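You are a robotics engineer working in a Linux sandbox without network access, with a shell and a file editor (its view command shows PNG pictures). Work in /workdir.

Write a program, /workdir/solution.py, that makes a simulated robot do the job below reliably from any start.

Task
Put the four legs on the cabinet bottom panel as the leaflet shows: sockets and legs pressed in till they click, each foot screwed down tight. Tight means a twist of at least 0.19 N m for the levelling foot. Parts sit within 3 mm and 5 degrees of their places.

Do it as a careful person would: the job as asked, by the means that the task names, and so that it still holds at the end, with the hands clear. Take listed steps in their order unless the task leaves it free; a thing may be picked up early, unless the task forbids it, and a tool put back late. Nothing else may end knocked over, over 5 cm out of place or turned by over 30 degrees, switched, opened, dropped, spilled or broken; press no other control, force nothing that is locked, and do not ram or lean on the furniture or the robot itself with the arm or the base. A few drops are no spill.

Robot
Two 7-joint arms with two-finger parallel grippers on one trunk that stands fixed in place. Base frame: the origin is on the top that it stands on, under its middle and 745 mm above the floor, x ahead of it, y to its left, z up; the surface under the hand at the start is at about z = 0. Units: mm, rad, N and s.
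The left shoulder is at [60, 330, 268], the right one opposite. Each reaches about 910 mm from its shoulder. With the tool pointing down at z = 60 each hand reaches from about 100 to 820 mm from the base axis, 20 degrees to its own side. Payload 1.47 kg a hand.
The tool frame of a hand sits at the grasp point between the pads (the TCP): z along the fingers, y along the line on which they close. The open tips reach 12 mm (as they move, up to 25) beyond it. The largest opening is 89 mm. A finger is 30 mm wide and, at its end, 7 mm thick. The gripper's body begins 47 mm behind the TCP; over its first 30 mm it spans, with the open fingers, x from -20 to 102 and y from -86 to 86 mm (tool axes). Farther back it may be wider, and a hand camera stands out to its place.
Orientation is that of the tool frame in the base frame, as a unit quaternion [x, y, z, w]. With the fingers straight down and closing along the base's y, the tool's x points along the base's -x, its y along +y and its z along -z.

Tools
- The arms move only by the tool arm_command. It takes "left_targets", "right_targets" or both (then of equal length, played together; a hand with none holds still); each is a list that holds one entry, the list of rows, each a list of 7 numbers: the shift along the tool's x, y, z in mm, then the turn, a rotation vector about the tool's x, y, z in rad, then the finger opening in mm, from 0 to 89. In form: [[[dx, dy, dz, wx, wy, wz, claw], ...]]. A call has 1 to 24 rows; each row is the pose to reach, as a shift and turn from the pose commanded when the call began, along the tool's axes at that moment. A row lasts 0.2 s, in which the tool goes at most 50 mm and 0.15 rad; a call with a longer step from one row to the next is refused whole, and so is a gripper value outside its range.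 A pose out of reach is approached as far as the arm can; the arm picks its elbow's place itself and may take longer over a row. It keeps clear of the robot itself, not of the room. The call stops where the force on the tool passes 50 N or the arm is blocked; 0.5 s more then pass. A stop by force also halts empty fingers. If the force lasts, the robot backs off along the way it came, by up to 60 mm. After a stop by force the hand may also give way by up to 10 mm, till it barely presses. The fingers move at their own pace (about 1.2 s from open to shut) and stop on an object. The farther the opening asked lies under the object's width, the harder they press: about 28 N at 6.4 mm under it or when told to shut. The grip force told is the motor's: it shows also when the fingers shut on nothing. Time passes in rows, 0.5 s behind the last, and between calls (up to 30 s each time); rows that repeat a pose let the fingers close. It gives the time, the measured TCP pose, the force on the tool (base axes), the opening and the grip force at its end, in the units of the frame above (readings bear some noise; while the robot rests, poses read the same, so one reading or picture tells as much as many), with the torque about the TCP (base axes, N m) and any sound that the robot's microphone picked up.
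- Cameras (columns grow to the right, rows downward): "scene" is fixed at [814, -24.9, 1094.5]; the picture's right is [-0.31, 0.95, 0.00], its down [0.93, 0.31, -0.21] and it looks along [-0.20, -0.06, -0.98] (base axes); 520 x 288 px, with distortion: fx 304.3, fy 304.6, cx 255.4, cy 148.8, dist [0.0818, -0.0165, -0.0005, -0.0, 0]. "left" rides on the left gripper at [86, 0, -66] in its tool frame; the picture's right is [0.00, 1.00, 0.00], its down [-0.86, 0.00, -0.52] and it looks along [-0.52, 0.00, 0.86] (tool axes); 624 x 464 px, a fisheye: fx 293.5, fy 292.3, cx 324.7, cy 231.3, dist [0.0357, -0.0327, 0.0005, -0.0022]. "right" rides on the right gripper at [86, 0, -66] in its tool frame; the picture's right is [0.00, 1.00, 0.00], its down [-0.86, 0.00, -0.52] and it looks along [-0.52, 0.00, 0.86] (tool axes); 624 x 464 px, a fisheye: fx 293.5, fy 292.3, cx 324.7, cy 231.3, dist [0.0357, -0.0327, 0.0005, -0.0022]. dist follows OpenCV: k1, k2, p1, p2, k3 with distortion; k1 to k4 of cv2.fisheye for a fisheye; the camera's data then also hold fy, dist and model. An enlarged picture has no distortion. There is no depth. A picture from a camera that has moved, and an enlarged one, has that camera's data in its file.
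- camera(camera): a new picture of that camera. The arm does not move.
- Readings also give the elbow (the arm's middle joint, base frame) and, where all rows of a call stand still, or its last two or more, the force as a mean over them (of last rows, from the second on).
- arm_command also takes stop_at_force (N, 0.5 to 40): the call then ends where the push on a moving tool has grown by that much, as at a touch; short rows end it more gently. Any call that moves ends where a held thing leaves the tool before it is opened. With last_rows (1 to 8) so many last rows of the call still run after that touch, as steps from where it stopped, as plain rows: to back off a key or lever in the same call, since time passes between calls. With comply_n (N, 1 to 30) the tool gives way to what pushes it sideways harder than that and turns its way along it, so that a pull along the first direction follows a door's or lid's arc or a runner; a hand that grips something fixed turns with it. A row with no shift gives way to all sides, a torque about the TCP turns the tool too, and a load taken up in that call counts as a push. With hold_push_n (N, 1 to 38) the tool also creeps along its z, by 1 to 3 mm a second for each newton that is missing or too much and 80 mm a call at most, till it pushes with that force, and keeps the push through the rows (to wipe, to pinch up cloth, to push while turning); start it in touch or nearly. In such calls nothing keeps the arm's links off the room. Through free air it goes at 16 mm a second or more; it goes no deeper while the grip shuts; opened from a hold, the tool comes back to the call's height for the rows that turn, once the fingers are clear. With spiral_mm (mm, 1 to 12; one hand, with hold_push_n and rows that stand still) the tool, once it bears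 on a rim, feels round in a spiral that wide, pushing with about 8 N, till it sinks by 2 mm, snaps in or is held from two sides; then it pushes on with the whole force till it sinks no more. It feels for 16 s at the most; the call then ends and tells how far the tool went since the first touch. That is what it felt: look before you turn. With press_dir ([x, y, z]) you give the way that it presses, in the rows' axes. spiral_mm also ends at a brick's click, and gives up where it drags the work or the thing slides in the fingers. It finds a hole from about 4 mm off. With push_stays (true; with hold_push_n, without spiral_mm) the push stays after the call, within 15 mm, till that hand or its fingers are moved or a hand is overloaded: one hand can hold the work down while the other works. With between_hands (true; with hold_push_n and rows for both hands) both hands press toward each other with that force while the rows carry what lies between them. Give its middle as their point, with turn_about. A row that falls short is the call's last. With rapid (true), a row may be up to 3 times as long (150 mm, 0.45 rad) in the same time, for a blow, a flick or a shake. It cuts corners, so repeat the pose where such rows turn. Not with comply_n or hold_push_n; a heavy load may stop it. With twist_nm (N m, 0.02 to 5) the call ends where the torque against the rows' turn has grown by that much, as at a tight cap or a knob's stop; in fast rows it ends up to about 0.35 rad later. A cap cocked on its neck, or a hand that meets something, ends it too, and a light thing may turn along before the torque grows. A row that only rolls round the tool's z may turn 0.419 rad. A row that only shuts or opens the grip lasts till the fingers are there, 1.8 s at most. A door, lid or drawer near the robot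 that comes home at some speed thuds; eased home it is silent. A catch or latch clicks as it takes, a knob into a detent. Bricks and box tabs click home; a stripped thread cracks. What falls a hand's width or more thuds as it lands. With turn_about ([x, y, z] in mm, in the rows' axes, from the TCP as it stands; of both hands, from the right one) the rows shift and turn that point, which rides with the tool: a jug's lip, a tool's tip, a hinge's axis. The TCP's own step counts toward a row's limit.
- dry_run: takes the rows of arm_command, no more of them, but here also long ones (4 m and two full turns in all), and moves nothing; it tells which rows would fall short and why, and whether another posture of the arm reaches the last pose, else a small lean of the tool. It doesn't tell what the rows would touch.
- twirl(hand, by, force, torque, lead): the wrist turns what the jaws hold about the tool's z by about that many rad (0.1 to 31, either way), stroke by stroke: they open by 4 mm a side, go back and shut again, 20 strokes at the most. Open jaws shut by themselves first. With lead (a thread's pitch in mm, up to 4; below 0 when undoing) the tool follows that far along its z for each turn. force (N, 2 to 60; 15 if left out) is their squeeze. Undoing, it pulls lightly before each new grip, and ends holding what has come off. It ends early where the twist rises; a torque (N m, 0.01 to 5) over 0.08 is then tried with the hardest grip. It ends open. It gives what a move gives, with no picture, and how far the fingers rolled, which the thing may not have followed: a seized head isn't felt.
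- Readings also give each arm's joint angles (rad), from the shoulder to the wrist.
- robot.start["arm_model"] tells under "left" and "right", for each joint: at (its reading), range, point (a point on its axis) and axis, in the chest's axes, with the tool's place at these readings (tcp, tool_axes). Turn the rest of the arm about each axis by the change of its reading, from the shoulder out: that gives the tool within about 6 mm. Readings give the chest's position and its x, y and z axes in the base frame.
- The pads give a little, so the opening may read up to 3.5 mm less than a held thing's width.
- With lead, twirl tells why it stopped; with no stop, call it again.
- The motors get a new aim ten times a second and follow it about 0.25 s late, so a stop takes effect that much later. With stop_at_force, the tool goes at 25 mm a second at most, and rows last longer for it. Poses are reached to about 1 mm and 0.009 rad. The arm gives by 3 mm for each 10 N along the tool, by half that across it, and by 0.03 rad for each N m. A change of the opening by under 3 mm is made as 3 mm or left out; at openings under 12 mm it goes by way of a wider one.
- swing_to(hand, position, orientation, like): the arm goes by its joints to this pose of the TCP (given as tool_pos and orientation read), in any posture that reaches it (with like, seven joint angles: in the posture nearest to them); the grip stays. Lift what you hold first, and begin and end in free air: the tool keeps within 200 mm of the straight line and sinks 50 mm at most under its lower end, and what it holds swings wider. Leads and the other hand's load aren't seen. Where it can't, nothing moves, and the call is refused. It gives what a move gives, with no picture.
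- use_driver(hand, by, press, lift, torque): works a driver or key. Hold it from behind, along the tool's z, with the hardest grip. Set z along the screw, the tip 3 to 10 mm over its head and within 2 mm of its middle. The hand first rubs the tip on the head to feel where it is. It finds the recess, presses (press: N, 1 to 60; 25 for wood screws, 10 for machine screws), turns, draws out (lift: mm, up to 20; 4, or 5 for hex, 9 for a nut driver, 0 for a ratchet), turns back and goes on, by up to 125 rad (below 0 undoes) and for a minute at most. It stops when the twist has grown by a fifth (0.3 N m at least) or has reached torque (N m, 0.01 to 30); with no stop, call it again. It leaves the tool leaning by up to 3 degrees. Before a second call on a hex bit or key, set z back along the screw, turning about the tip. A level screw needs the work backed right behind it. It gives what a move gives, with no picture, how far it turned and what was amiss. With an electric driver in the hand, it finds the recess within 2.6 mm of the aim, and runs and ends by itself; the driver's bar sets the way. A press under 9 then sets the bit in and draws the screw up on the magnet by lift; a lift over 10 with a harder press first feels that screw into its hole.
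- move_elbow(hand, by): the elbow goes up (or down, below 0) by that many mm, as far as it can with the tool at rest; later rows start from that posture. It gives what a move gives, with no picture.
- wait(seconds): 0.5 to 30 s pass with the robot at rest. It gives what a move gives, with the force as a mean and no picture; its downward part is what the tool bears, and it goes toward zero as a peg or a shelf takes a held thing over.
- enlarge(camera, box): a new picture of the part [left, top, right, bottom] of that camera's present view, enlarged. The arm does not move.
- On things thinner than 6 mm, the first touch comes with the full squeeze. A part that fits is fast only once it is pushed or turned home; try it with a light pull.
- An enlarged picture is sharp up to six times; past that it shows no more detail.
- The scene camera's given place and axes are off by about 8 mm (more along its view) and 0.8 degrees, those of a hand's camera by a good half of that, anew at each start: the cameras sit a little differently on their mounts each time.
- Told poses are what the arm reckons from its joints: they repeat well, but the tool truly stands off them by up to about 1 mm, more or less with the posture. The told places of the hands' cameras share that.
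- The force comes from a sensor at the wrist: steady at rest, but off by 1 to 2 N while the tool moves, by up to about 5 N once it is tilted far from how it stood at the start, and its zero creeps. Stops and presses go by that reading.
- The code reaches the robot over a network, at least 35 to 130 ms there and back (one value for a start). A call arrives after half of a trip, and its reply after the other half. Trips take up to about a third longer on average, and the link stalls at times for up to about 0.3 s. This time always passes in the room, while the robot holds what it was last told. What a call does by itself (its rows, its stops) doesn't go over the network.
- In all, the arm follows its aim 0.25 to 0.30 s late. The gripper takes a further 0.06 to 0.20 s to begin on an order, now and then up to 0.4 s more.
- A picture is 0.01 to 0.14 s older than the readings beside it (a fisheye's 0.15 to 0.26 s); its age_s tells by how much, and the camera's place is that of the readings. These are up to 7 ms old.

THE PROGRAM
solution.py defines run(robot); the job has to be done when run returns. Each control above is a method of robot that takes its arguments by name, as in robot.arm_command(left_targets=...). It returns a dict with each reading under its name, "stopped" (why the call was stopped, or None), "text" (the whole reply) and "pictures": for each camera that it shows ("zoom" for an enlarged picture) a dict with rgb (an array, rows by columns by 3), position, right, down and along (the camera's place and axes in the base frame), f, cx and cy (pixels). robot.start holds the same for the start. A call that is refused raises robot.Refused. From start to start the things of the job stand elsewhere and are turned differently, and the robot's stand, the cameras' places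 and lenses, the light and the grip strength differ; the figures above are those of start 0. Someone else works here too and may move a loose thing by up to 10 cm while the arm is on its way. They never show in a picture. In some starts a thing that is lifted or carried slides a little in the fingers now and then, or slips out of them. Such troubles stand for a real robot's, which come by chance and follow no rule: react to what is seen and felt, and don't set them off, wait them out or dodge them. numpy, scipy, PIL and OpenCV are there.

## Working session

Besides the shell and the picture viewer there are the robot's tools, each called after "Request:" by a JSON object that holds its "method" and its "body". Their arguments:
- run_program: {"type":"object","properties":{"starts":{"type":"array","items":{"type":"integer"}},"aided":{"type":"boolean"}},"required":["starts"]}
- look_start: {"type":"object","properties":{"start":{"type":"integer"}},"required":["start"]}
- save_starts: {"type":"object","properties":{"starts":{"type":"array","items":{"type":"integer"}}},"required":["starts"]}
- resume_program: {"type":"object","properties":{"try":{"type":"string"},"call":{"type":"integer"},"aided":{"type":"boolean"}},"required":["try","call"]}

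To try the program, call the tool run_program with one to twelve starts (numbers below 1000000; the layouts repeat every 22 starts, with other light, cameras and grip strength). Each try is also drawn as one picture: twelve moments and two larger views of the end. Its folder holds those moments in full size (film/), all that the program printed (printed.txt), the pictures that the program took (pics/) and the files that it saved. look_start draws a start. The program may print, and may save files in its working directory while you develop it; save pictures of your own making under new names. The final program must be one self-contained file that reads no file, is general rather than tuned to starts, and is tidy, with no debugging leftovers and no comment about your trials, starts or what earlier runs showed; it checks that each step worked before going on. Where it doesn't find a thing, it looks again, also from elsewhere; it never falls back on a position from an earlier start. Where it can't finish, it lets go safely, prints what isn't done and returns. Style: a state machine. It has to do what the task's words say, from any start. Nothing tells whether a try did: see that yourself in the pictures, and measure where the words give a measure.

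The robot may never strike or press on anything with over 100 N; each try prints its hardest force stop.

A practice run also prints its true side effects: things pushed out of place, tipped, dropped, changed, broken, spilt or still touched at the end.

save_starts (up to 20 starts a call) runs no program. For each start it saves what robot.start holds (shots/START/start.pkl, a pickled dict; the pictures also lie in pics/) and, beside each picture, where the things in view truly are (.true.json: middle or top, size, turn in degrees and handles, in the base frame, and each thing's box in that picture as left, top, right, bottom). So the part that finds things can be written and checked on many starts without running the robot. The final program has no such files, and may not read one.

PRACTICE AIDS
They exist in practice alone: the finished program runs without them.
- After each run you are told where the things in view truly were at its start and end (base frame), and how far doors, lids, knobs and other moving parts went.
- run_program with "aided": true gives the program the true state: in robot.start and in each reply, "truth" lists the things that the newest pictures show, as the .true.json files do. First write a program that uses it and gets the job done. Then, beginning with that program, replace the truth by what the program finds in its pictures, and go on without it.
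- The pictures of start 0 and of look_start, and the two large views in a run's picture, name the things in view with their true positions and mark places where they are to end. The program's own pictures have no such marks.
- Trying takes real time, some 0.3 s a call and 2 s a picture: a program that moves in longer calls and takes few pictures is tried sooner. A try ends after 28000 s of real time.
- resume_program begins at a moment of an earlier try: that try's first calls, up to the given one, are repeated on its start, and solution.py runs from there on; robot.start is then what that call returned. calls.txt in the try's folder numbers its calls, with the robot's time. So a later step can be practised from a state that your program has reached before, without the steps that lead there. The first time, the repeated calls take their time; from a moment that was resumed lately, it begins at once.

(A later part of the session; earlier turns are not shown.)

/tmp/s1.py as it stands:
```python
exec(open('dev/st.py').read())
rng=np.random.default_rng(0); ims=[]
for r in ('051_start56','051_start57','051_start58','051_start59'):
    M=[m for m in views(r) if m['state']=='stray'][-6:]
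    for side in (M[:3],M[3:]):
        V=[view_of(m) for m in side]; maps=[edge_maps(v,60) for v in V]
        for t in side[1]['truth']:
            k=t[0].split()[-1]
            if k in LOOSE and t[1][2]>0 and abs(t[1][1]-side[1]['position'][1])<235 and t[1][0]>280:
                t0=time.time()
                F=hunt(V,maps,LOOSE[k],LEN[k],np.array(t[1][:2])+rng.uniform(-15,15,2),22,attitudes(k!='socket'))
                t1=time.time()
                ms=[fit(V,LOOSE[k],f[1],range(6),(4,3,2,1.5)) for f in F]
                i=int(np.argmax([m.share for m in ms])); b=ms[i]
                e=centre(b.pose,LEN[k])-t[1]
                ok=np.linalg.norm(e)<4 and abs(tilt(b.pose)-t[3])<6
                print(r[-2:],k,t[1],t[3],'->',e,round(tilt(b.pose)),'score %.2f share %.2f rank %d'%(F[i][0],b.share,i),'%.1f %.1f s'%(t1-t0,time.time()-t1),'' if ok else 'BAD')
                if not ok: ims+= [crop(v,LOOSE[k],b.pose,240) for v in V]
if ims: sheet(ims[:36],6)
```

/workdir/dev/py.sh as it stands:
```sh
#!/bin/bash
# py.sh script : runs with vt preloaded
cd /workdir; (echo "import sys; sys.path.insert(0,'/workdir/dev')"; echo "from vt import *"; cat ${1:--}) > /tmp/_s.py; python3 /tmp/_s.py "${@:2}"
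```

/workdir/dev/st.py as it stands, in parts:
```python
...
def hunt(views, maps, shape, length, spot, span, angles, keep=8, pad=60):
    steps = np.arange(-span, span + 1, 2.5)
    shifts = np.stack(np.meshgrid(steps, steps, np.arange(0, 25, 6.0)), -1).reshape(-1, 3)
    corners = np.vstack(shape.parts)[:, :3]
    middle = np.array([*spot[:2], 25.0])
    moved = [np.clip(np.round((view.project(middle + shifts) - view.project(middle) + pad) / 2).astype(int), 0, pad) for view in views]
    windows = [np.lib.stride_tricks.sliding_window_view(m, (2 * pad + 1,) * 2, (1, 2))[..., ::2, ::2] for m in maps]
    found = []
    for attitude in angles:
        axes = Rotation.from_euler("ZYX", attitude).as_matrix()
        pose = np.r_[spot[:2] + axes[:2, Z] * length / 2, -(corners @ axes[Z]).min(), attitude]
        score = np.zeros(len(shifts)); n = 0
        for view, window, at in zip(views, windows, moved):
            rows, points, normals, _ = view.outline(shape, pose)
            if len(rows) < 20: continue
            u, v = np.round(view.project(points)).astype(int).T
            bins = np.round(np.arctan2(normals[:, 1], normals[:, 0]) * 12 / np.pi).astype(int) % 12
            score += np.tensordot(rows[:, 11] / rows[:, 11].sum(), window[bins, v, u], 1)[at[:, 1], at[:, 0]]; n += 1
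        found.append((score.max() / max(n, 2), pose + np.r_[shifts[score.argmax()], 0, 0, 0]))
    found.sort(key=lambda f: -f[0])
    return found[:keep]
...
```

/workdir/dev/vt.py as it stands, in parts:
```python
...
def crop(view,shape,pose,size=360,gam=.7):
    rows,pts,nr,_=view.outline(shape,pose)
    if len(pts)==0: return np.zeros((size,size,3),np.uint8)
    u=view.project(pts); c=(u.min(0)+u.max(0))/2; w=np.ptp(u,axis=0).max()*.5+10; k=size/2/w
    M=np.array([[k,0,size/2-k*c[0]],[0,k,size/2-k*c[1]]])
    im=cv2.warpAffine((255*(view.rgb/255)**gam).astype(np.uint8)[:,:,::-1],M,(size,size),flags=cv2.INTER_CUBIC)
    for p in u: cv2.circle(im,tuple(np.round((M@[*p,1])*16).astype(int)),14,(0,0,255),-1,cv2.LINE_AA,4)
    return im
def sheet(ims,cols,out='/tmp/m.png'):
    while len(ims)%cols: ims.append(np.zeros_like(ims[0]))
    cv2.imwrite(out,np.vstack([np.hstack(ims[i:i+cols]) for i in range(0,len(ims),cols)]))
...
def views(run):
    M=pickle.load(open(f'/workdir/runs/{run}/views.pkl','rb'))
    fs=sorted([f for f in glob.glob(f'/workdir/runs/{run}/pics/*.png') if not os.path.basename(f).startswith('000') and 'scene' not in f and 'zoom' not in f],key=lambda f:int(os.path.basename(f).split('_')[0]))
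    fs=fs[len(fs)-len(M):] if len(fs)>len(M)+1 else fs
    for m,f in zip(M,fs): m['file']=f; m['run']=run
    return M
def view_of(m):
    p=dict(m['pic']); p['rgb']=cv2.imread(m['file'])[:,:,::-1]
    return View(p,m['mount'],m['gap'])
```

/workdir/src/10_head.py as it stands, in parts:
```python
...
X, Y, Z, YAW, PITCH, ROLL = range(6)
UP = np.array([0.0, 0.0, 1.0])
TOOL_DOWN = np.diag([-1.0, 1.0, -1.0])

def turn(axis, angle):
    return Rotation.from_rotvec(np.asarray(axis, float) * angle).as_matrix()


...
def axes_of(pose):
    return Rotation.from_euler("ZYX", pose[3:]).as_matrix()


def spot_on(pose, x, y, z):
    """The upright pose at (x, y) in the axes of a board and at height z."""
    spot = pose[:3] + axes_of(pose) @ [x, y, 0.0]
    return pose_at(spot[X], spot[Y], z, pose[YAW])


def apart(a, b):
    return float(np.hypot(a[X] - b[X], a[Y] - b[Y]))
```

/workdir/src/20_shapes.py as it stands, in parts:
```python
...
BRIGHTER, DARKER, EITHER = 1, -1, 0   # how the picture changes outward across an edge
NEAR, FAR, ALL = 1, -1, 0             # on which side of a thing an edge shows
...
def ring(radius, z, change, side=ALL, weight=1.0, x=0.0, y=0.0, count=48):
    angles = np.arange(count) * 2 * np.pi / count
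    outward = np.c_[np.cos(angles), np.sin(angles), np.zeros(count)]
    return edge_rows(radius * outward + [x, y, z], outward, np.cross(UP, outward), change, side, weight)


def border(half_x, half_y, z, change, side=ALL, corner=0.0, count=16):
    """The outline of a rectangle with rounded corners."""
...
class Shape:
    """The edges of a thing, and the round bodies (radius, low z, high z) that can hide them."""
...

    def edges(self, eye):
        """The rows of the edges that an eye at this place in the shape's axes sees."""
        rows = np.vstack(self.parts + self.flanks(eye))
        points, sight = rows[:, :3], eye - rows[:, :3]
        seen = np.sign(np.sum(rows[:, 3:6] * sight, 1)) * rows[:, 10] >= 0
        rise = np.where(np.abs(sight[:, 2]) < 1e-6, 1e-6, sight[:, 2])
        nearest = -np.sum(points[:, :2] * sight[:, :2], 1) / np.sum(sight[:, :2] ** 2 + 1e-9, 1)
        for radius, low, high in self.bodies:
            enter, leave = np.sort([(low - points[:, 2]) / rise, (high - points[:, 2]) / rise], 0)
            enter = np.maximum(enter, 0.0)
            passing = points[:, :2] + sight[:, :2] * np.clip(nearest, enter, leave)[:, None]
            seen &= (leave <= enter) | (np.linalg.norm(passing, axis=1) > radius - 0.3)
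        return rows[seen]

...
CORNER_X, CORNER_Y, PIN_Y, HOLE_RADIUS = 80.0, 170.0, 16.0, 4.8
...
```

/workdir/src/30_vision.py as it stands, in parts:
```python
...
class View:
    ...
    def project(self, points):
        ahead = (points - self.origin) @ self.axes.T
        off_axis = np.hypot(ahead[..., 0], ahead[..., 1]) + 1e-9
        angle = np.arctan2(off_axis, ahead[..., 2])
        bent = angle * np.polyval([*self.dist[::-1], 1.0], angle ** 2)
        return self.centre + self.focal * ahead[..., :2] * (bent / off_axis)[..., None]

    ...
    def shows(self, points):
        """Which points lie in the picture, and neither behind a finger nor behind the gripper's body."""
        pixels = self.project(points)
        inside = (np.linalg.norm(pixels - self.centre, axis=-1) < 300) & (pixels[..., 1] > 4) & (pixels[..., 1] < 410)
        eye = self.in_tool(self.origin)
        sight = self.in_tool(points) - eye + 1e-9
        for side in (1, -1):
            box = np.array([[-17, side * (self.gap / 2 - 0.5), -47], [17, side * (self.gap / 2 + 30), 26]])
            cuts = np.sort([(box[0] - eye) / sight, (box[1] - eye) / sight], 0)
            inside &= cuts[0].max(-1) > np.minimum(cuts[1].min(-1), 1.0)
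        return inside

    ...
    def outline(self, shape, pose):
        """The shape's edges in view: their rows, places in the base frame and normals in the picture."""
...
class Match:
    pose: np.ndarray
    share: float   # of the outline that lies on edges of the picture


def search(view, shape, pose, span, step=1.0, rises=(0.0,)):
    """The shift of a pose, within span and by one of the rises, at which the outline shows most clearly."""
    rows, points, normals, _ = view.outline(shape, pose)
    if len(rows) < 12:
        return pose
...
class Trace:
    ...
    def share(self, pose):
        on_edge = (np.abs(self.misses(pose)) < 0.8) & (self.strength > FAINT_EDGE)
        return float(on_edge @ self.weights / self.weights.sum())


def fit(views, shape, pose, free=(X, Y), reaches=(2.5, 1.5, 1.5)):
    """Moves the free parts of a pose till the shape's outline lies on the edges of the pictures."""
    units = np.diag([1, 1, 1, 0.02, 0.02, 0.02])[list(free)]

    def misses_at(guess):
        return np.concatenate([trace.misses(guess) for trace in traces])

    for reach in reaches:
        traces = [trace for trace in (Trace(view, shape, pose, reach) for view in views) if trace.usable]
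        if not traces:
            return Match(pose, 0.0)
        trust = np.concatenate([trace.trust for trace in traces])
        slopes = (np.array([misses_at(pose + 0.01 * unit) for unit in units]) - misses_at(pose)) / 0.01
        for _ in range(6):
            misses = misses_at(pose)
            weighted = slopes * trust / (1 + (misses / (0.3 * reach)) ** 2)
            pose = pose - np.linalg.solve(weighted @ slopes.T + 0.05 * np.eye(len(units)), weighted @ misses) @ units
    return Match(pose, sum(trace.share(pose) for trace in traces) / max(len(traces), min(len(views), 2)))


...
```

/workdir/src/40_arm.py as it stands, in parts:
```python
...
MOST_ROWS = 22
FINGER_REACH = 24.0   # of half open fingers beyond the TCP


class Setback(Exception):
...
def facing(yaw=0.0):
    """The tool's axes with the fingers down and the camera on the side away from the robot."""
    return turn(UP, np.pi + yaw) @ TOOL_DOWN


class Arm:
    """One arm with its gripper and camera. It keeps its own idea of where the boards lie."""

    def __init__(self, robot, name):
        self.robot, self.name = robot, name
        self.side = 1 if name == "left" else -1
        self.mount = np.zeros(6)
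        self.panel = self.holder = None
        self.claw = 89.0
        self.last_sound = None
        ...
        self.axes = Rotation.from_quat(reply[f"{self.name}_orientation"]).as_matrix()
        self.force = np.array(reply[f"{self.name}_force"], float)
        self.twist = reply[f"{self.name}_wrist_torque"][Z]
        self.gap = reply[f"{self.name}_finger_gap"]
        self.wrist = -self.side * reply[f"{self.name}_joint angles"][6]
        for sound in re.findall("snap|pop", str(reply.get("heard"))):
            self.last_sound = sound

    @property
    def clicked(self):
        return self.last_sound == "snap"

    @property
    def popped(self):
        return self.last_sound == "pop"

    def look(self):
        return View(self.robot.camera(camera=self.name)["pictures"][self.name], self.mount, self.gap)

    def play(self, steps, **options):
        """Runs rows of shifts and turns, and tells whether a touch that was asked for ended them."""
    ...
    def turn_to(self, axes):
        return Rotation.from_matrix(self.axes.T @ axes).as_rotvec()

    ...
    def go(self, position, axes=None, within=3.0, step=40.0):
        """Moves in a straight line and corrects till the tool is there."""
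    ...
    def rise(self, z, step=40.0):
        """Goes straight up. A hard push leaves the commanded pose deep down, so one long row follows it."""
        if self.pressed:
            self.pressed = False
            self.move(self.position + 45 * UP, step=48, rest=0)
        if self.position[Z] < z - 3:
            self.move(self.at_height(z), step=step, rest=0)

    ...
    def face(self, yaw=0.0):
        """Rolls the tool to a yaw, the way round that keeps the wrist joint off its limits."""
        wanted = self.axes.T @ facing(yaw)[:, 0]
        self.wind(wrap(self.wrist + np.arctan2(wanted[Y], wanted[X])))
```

```bash
cd /workdir && sed -i 's/u, v = np.round(view.project(points)).astype(int).T/u, v = np.clip(np.round(view.project(points)).astype(int), 0, [623,463]).T/' dev/st.py && dev/py.sh /tmp/s1.py
```

```text
56 socket [531.0, -393.0, 44.0] 37 -> [ -6.65  -1.35 -17.6 ] 156 score 0.74 share 0.68 rank 6 1.6 0.6 s BAD
56 leg [390.0, -471.0, 59.0] 0 -> [-3.91 -1.13 -4.46] 1 score 0.56 share 0.49 rank 0 0.7 0.6 s BAD
56 foot [485.0, -471.0, 27.0] 0 -> [ 0.22 -4.01 -1.92] 9 score 0.50 share 0.67 rank 6 0.5 0.5 s BAD
56 socket [565.0, -264.0, 38.0] 0 -> [ -1.49   1.45 -14.39] 174 score 0.78 share 0.78 rank 2 1.7 0.8 s BAD
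56 leg [488.0, -339.0, 59.0] 42 -> [-5.27 -7.82 -6.2 ] 146 score 0.53 share 0.61 rank 3 0.8 0.8 s BAD
56 foot [484.0, -380.0, 28.0] 4 -> [ 35.4  -10.92  14.39] 51 score 0.59 share 0.60 rank 1 0.6 0.7 s BAD
56 socket [563.0, 160.0, 27.0] 37 -> [-1.62  0.83 -1.26] 37 score 0.65 share 0.66 rank 3 1.8 0.8 s 
56 leg [409.0, 182.0, 19.0] 92 -> [-13.03 -22.7   31.7 ] 125 score 0.55 share 0.51 rank 4 1.0 0.9 s BAD
56 foot [484.0, 247.0, 34.0] 39 -> [-1.09 -0.24  1.05] 39 score 0.60 share 0.80 rank 0 0.6 0.6 s 
56 socket [405.0, 127.0, 36.0] 21 -> [-1.47  4.01 -0.2 ] 20 score 0.70 share 0.55 rank 1 2.0 0.9 s BAD
56 leg [384.0, 275.0, 39.0] 90 -> [-0.99  0.52  0.28] 90 score 0.62 share 0.75 rank 0 1.1 0.9 s 
56 foot [402.0, 166.0, 52.0] 55 -> [  2.51 -18.31 -23.59] 91 score 0.61 share 0.53 rank 1 0.6 0.8 s BAD
57 socket [583.0, 257.0, 34.0] 20 -> [ 0.41 -1.37 -0.52] 22 score 0.65 share 0.57 rank 6 2.3 0.9 s 
57 foot [483.0, 278.0, 21.0] 1 -> [ 0.09 -1.03 -0.87] 1 score 0.64 share 0.62 rank 0 0.7 0.8 s 
57 socket [435.0, 265.0, 27.0] 37 -> [ 1.09 -2.99 -0.2 ] 41 score 0.57 share 0.48 rank 6 2.0 0.8 s 
57 socket [449.0, -92.0, 37.0] 26 -> [ 1.3   0.53 -0.2 ] 25 score 0.77 share 0.79 rank 1 2.2 0.8 s 
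57 leg [401.0, -192.0, 71.0] 0 -> [ 0.5   1.07 -0.92] 0 score 0.77 share 0.76 rank 0 1.1 0.8 s 
57 foot [471.0, -374.0, 41.0] 66 -> [-0.29 -0.6  -1.4 ] 67 score 0.48 share 0.77 rank 3 0.5 0.7 s 
57 socket [576.0, -251.0, 27.0] 44 -> [ 0.36 -0.68 -0.  ] 43 score 0.70 share 0.68 rank 0 1.7 0.8 s 
57 leg [510.0, -110.0, 38.0] 92 -> [ 0.66  0.21 -0.66] 93 score 0.60 share 0.82 rank 2 0.9 0.8 s 
58 socket [572.0, 108.0, 27.0] 36 -> [-0.75  0.1  -1.09] 35 score 0.72 share 0.67 rank 0 1.8 0.8 s 
58 foot [519.0, -30.0, 39.0] 180 -> [-0.39  0.1   0.1 ] 179 score 0.67 share 0.75 rank 0 0.5 0.8 s 
58 socket [404.0, 44.0, 37.0] 17 -> [ -4.41   0.18 -10.67] 162 score 0.78 share 0.75 rank 2 2.0 0.8 s BAD
58 leg [299.0, -92.0, 20.0] 92 -> [-2.72 -1.82 -2.01] 90 score 0.69 share 0.83 rank 0 0.7 0.6 s 
58 foot [470.0, 25.0, 38.0] 59 -> [-1.02  0.04 -0.04] 60 score 0.69 share 0.82 rank 0 0.6 0.8 s 
58 socket [527.0, -367.0, 34.0] 153 -> [-0.81  0.57  0.06] 153 score 0.55 share 0.76 rank 7 1.4 0.8 s 
58 leg [453.0, -335.0, 36.0] 90 -> [-1.43  0.53  0.91] 82 score 0.58 share 0.60 rank 0 1.0 0.8 s BAD
58 foot [461.0, -446.0, 43.0] 0 -> [-0.34  0.9   0.32] 4 score 0.61 share 0.84 rank 7 0.7 0.8 s 
58 socket [584.0, -311.0, 37.0] 26 -> [-1.57  0.65 -0.15] 26 score 0.73 share 0.74 rank 4 2.2 0.8 s 
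58 leg [397.0, -245.0, 37.0] 93 -> [-1.3   0.77  0.24] 93 score 0.66 share 0.81 rank 0 0.7 0.8 s 
58 foot [509.0, -263.0, 39.0] 180 -> [-1.95  1.4  -0.35] 178 score 0.67 share 0.80 rank 0 0.5 0.8 s 
59 socket [583.0, 233.0, 38.0] 15 -> [-0.34  1.02 -0.53] 16 score 0.71 share 0.81 rank 0 1.6 0.8 s 
59 leg [557.0, 101.0, 71.0] 0 -> [ 0.03  1.34 -0.75] 0 score 0.78 share 0.89 rank 0 0.8 0.8 s 
59 foot [533.0, 171.0, 21.0] 0 -> [1.09 0.92 0.78] 4 score 0.63 share 0.77 rank 0 0.6 0.7 s 
59 socket [440.0, 92.0, 37.0] 26 -> [ 0.57  1.33 -0.44] 26 score 0.70 share 0.64 rank 1 1.8 0.9 s 
59 leg [359.0, 169.0, 29.0] 98 -> [-0.16  0.81  0.11] 98 score 0.59 share 0.75 rank 1 0.9 0.8 s 
59 foot [316.0, -15.0, 21.0] 180 -> [-0.18  1.19  0.92] 180 score 0.57 share 0.80 rank 7 0.5 0.8 s 
59 socket [471.0, -324.0, 27.0] 108 -> [-0.53  0.57 -1.34] 108 score 0.66 share 0.69 rank 0 1.9 0.7 s 
59 leg [305.0, -192.0, 19.0] 92 -> [-3.86  2.32 -4.54] 90 score 0.64 share 0.85 rank 0 0.6 0.6 s BAD
59 foot [424.0, -325.0, 23.0] 35 -> [ 0.03  0.97 -0.36] 35 score 0.59 share 0.71 rank 0 0.7 0.9 s 
59 socket [574.0, -280.0, 37.0] 26 -> [-0.95  0.23 -0.49] 27 score 0.65 share 0.66 rank 5 1.9 0.8 s 
59 leg [551.0, -326.0, 19.0] 92 -> [-0.51  0.   -0.02] 92 score 0.67 share 0.77 rank 0 0.8 0.7 s 
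```

View /tmp/m.png

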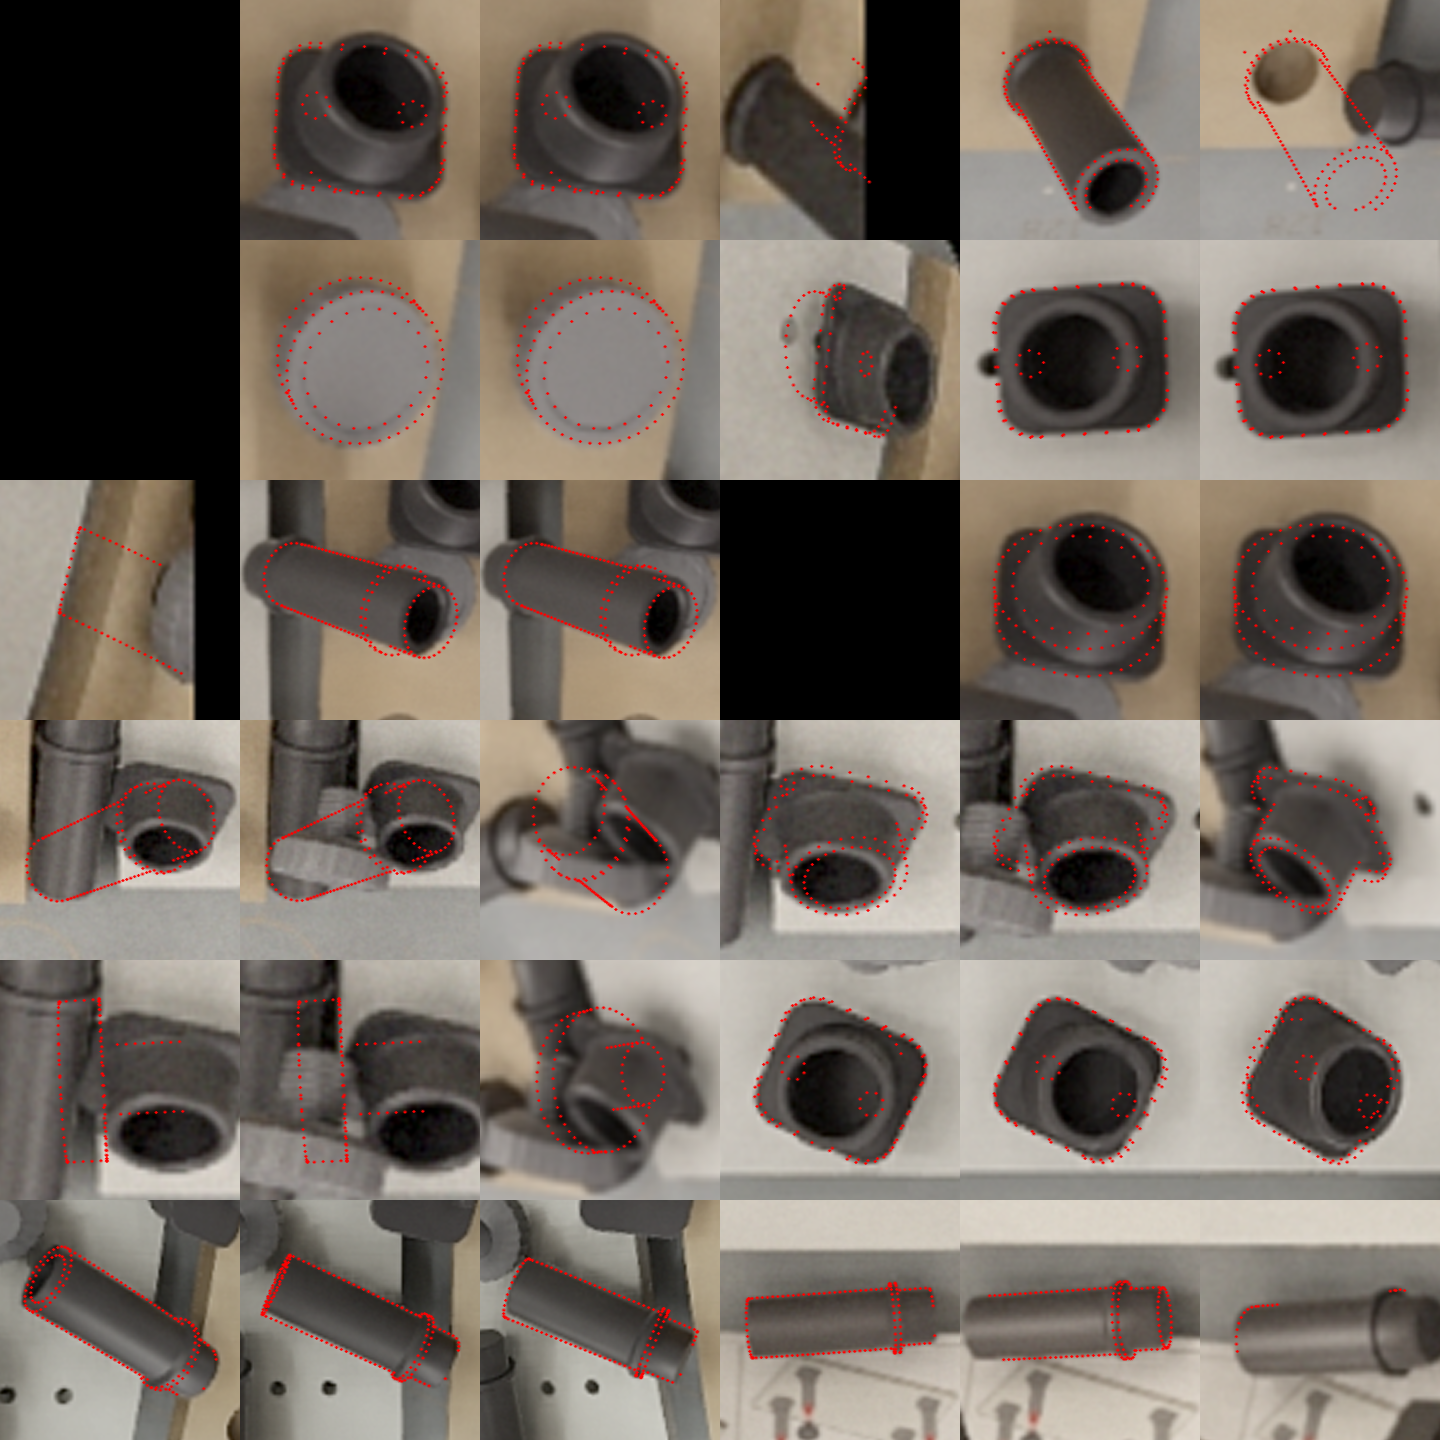

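```bash
cd /workdir && ls runs/050_start46/film | head -30; python3 - <<'EOF'
import cv2,glob,numpy as np
fs=sorted(glob.glob('/workdir/runs/050_start46/film/*.png'))
ims=[cv2.imread(f) for f in fs]; print([i.shape for i in ims])
a=[i for i in ims if i.shape==ims[0].shape]
cv2.imwrite('/tmp/m.png',np.hstack([a[3],a[8]]))
EOF
```

```text
00_0s.png
01_35s.png
02_73s.png
03_97s.png
04_140s.png
05_194s.png
06_269s.png
07_375s.png
08_517s.png
09_606s.png
10_709s.png
11_811s.png
[(400, 640, 3), (400, 640, 3), (400, 640, 3), (400, 640, 3), (400, 640, 3), (400, 640, 3), (400, 640, 3), (400, 640, 3), (400, 640, 3), (400, 640, 3), (400, 640, 3), (400, 640, 3)]
```

View /tmp/m.png

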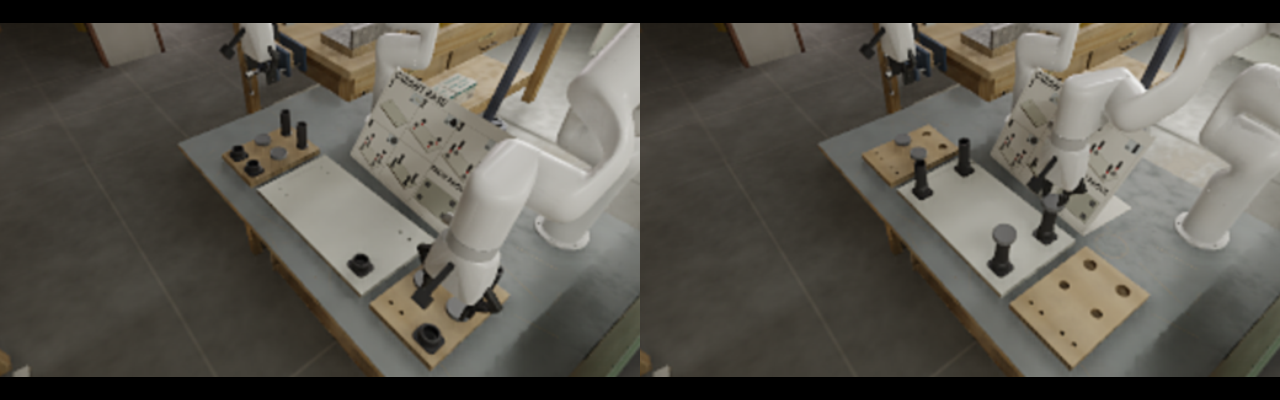

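```bash
cd /workdir && cp -r src /tmp/src_v050 && python3 - <<'EOF'
p='src/10_head.py'; s=open(p).read()
s=s.replace('''def spot_on(''','''def pose_of(top, axes):
    return np.r_[top, Rotation.from_matrix(axes).as_euler("ZYX")]


def tilt_of(direction):
    return float(np.arccos(np.clip(direction[Z], -1.0, 1.0)))


def spot_on(''')
s=s.replace('''UP = np.array([0.0, 0.0, 1.0])
''','''ASIDE, UP = np.array([0.0, 1.0, 0.0]), np.array([0.0, 0.0, 1.0])
''')
open(p,'w').write(s)

p='src/20_shapes.py'; s=open(p).read()
s=s.replace('''    def edges(self, eye):''','''    @property
    def points(self):
        return np.vstack(self.parts)[:, :3]

    def edges(self, eye):''')
s=s.rstrip('\n')+'''

# The same parts as they look from any side, for one that has fallen.
LOOSE_SOCKET = Shape([ring(21.3, -0.5, EITHER, count=32), ring(16.8, 0, BRIGHTER, count=32)]
                     + [border(26, 29, z, EITHER, ALL, 13, 5) for z in (-23, -28)]
                     + [ring(4.5, -39, EITHER, weight=0.5, y=y, count=8) for y in (-PIN_Y, PIN_Y)],
                     bodies=((21.5, -23, -0.5), (25.5, -28, -23)), flank=EITHER)
LOOSE_LEG = Shape([ring(12.7, 0, BRIGHTER, count=24)]
                  + [ring(radius, z, EITHER, count=32) for radius, z in ((17.4, 0), (20.25, -82), (20.25, -85), (15.7, -105))],
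                  bodies=((17.4, -82, 0), (20.25, -85, -82), (16.0, -105, -85)), flank=EITHER)
LOOSE_FOOT = Shape([ring(27.3, -0.3, EITHER), ring(21.5, 0, EITHER, weight=0.5, count=24), ring(27.6, -13.6, EITHER),
                    ring(11.5, -42.5, EITHER, count=24)], bodies=((27.3, -13.6, -0.3), (11.8, -42.5, -18)), flank=EITHER)


'''
open(p,'w').write(s)

p='src/30_vision.py'; s=open(p).read()
s=s.replace("axis=-1) < 300) &","axis=-1) < 295) &")
s=s.replace('''    share: float   # of the outline that lies on edges of the picture
''','''    share: float   # of the outline that lies on edges of the picture
    extent: float = 0.0   # how many of its points are in view

    @property
    def evidence(self):
        return (self.share - 0.3) * self.extent
''')
s=s.replace('''    return Match(pose, sum(trace.share(pose) for trace in traces) / max(len(traces), min(len(views), 2)))
''','''    return Match(pose, np.mean([trace.share(pose) for trace in traces]), sum(trace.weights.sum() for trace in traces))
''')
s=s.rstrip('\n')+'''


DIRECTIONS, MOST_SHIFT = 12, 60   # of edges that are told apart, and of an outline in pixels


def edge_windows(view, known):
    """For each direction and pixel, how clear the edges round it are. The known (shape, pose) are left out."""
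    hidden = np.zeros(view.rgb.shape[:2], np.uint8)
    for shape, pose in known:
        corners = np.round(view.project(pose[:3] + shape.points @ axes_of(pose).T)).astype(np.int32)
        cv2.fillConvexPoly(hidden, cv2.convexHull(corners), 1)
    down, right = np.gradient(view.channels["light"]) / view.channels["glow"] * (1 - cv2.dilate(hidden, np.ones((7, 7))))
    maps = []
    for angle in np.arange(DIRECTIONS) * np.pi / DIRECTIONS:
        across, along = np.cos(angle) * right + np.sin(angle) * down, np.cos(angle) * down - np.sin(angle) * right
        slope = np.maximum(np.abs(across) - 1.5 * np.abs(along), 0).astype(np.float32)
        clear = cv2.GaussianBlur(cv2.dilate(slope / (slope + 0.03), np.ones((3, 3))), (0, 0), 1.0)
        maps.append(np.pad(clear, MOST_SHIFT) - 0.25)
    return np.lib.stride_tricks.sliding_window_view(np.array(maps), (2 * MOST_SHIFT + 1,) * 2, (1, 2))[..., ::2, ::2]


def attitudes(spins, step=0.3):
    """Axes spread evenly over all the ways that a part can lie."""
    for tilt in np.linspace(0, np.pi, int(np.pi / step) + 1):
        for heading in np.linspace(0, 2 * np.pi, max(1, int(2 * np.pi * np.sin(tilt) / step)), endpoint=False):
            for spin in np.arange(spins) * np.pi / spins:
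                yield Rotation.from_euler("ZXZ", [heading, tilt, spin]).as_matrix()


def find_loose(views, shape, spins, spots, span, known):
    """The poses, best first, in which a part might lie within span of one of the spots."""
    windows = [edge_windows(view, known) for view in views]
    steps = np.arange(-span, span + 1, 2.5)
    shifts = np.stack(np.meshgrid(steps, steps, np.arange(0.0, 31.0, 6.0)), -1).reshape(-1, 3)
    half_length = -shape.points[:, Z].min() / 2
    guesses = []
    for spot in spots:
        middle = np.r_[spot[:2], 20.0]
        moves = [np.clip(np.round((view.project(middle + shifts) - view.project(middle) + MOST_SHIFT) / 2), 0, MOST_SHIFT)
                 for view in views]
        for axes in attitudes(spins):
            pose = pose_of(np.r_[spot[:2] + half_length * axes[:2, Z], -(shape.points @ axes[Z]).min()], axes)
            score = np.zeros(len(shifts))
            for view, window, move in zip(views, windows, moves):
                rows, points, normals, _ = view.outline(shape, pose)
                u, v = view.project(points).astype(int).T
                direction = np.round(np.arctan2(normals[:, 1], normals[:, 0]) * DIRECTIONS / np.pi).astype(int)
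                score += np.tensordot(rows[:, 11], window[direction % DIRECTIONS, v, u], 1)[tuple(move.T[::-1].astype(int))]
            guesses.append((score.max(), pose + np.r_[shifts[score.argmax()], 0, 0, 0]))
    chosen = []
    for _, pose in sorted(guesses, key=lambda guess: -guess[0]):
        if len(chosen) < 14 + 2 * len(spots) and sum(apart(pose, other) < 30 for other in chosen) < 10:
            chosen.append(pose)
    matches = [fit(views, shape, pose, range(6), (4, 3, 2, 1.5)) for pose in chosen]
    return sorted(matches, key=lambda match: -match.evidence)
'''
s=s.replace("u, v = view.project(points).astype(int).T","u, v = np.round(view.project(points)).astype(int).T")
open(p,'w').write(s)

p='src/40_arm.py'; s=open(p).read()
s=s.replace('''class Arm:
''','''def yaw_of(axes):
    return float(np.arctan2(axes[X, Y], -axes[Y, Y]))


def block(*spans):
    """Points that fill a box."""
    lines = [np.linspace(low, high, int(abs(high - low) / 16) + 2) for low, high in spans]
    return np.stack(np.meshgrid(*lines), -1).reshape(-1, 3)


def hand_points(opening):
    """Points that fill the fingers, the gripper's body, the camera and the wrist, in the tool's frame."""
    half = opening / 2
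    finger = np.vstack([block((-15, 15), (half, half + 9), (0, FINGER_REACH)),
                        block((-15, 15), (half, half + 18), (-20, 0)), block((-18, 18), (half, half + 40), (-47, -20))])
    return np.vstack([finger, finger * [1, -1, 1], block((-22, 22), (-86, 86), (-77, -47)),
                      block((22, 102), (-30, 30), (-120, -47)), block((-45, 45), (-45, 45), (-200, -77)),
                      block((-70, 70), (-70, 70), (-300, -200))])


class Arm:
''')
s=s.rstrip('\n')+'''

    def straighten(self):
        """Goes up out of the way, and sets the tool upright and facing ahead."""
        self.rise(HOVER_Z)
        self.go(self.position, facing(yaw_of(self.axes)), within=12.0)
        self.face()

    def hover(self, spot, axes):
        """Brings the tool high over a spot, and tells whether the arm can give it these axes there."""
        self.straighten()
        self.go([spot[X], spot[Y], HOVER_Z], within=12.0)
        self.face(yaw_of(axes))
        self.move(self.position, axes)
        return np.linalg.norm(self.turn_to(axes)) < 0.04 and np.abs(self.wrist) < 2.9


'''
s=s.replace('''FINGER_REACH = 24.0   # of half open fingers beyond the TCP
''','''FINGER_REACH = 24.0   # of half open fingers beyond the TCP
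HOVER_Z = 255.0       # at which the hand can turn any way with a part in it
''')
open(p,'w').write(s)
EOF
python3 - <<'EOF'
import sys; sys.path.insert(0,'/workdir/dev')
exec(''.join(open(f'/workdir/src/{f}').read() for f in ('10_head.py','20_shapes.py','30_vision.py','40_arm.py')))
print([round(yaw_of(facing(y)@turn(ASIDE,.7)),2) for y in (0,1,-2,3)], len(hand_points(50)))
EOF
cat > /tmp/s1.py <<'EOF'
LOOSE=dict(socket=LOOSE_SOCKET,leg=LOOSE_LEG,foot=LOOSE_FOOT); LEN=dict(socket=39.,leg=105.,foot=42.5)
def centre(pose,length): return pose[:3]-axes_of(pose)[:,Z]*length/2
def tilt(pose): return np.degrees(tilt_of(axes_of(pose)[:,Z]))
rng=np.random.default_rng(0); ims=[]
for r in ('051_start57','051_start58','051_start59'):
    M=[m for m in views(r) if m['state']=='stray'][-6:]
    for side in (M[:3],M[3:]):
        V=[view_of(m) for m in side]
        for t in side[1]['truth']:
            k=t[0].split()[-1]
            if k in LOOSE and t[1][2]>0 and abs(t[1][1]-side[1]['position'][1])<235 and t[1][0]>280:
                t0=time.time()
                ms=find_loose(V,LOOSE[k],6 if k=='socket' else 1,[np.array(t[1][:2])+rng.uniform(-15,15,2)],22,[])
                b=ms[0]
                e=centre(b.pose,LEN[k])-t[1]
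                ok=np.linalg.norm(e)<4 and abs(tilt(b.pose)-t[3])<6
                o=[m for m in ms if abs(tilt(m.pose)-tilt(b.pose))>20]
                print(r[-2:],k,t[1],t[3],'->',e,round(tilt(b.pose)),'share %.2f ev %.0f'%(b.share,b.evidence),'other %.0f'%o[0].evidence if o else '','%.1f s'%(time.time()-t0),'' if ok else 'BAD')
                if not ok: ims+= [crop(v,LOOSE[k],b.pose,240) for v in V]
if ims: sheet(ims[:36],6)
EOF
dev/py.sh /tmp/s1.py
```

```text
[-0.0, 1.0, -2.0, 3.0] 1781
57 socket [583.0, 257.0, 34.0] 20 -> [-0.03 -1.05 -0.77] 21 share 0.72 ev 180 other 50 5.6 s 
57 foot [483.0, 278.0, 21.0] 1 -> [ 0.29 -0.78 -0.66] 1 share 0.61 ev 87 other 69 2.3 s 
57 socket [435.0, 265.0, 27.0] 37 -> [-0.05 -1.93 -2.83] 38 share 0.52 ev 90 other 26 6.2 s 
57 socket [449.0, -92.0, 37.0] 26 -> [ 1.3   0.51 -0.18] 25 share 0.79 ev 205 other 91 5.8 s 
57 leg [401.0, -192.0, 71.0] 0 -> [ 0.49  1.07 -0.83] 0 share 0.76 ev 192 other 116 2.6 s 
57 foot [471.0, -374.0, 41.0] 66 -> [-0.6  -0.83 -1.41] 66 share 0.79 ev 155 other 82 2.3 s 
57 socket [576.0, -251.0, 27.0] 44 -> [ 0.61 -0.78  0.26] 44 share 0.73 ev 182 other 104 5.4 s 
57 leg [510.0, -110.0, 38.0] 92 -> [ 0.62  0.36 -0.7 ] 93 share 0.81 ev 218 other 79 2.5 s 
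58 socket [572.0, 108.0, 27.0] 36 -> [-0.7  -0.02 -1.18] 36 share 0.67 ev 159 other 86 6.2 s 
58 foot [519.0, -30.0, 39.0] 180 -> [-0.95  0.13 -0.51] 177 share 0.74 ev 153 other 120 2.0 s 
58 socket [404.0, 44.0, 37.0] 17 -> [-1.84 -0.16 -1.33] 17 share 0.76 ev 201 other 115 4.8 s 
58 leg [299.0, -92.0, 20.0] 92 -> [-2.73 -1.83 -2.02] 90 share 0.84 ev 121 other 59 1.8 s 
58 foot [470.0, 25.0, 38.0] 59 -> [-1.02  0.04 -0.04] 60 share 0.82 ev 155 other 63 2.1 s 
58 socket [527.0, -367.0, 34.0] 153 -> [-0.78  0.56  0.1 ] 153 share 0.73 ev 128 other 47 6.1 s 
58 leg [453.0, -335.0, 36.0] 90 -> [-1.47  1.4  -0.95] 88 share 0.73 ev 206 other 90 2.6 s 
58 foot [461.0, -446.0, 43.0] 0 -> [-0.37  0.93  0.26] 4 share 0.84 ev 150 other 127 2.2 s 
58 socket [584.0, -311.0, 37.0] 26 -> [-1.58  0.63 -0.11] 26 share 0.74 ev 183 other 77 5.7 s 
58 leg [397.0, -245.0, 37.0] 93 -> [-1.49  0.82  0.17] 93 share 0.81 ev 233 other 74 2.6 s 
58 foot [509.0, -263.0, 39.0] 180 -> [-1.95  1.39 -0.37] 178 share 0.80 ev 174 other 117 2.0 s 
59 socket [583.0, 233.0, 38.0] 15 -> [-0.37  0.98 -0.53] 16 share 0.82 ev 216 other 38 5.0 s 
59 leg [557.0, 101.0, 71.0] 0 -> [ 0.03  1.35 -0.74] 0 share 0.89 ev 262 other 51 2.3 s 
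59 foot [533.0, 171.0, 21.0] 0 -> [1.38 1.03 0.82] 5 share 0.75 ev 126 other 115 2.1 s 
59 socket [440.0, 92.0, 37.0] 26 -> [ 0.35  1.28 -0.53] 26 share 0.65 ev 147 other 70 5.3 s 
59 leg [359.0, 169.0, 29.0] 98 -> [-0.21  0.8   0.07] 98 share 0.75 ev 200 other 101 2.3 s 
59 foot [316.0, -15.0, 21.0] 180 -> [-0.15  1.22  0.96] 180 share 0.81 ev 161 other 68 2.1 s 
59 socket [471.0, -324.0, 27.0] 108 -> [-0.56  0.59 -1.44] 108 share 0.70 ev 137 other 59 5.3 s 
59 leg [305.0, -192.0, 19.0] 92 -> [-2.16  2.13 -2.29] 93 share 0.89 ev 153 other 55 1.9 s 
59 foot [424.0, -325.0, 23.0] 35 -> [ 0.04  0.94 -0.35] 35 share 0.71 ev 127 other 93 2.0 s 
59 socket [574.0, -280.0, 37.0] 26 -> [-0.84  0.67 -0.42] 27 share 0.74 ev 185 other 57 5.0 s 
59 leg [551.0, -326.0, 19.0] 92 -> [ 0.45 -0.71  2.87] 86 share 0.57 ev 102 other 53 2.6 s /tmp/_s.py:15: UserWarning: Gimbal lock detected. Setting third angle to zero since it is not possible to uniquely determine all angles.
  ms=find_loose(V,LOOSE[k],6 if k=='socket' else 1,[np.array(t[1][:2])+rng.uniform(-15,15,2)],22,[])
```

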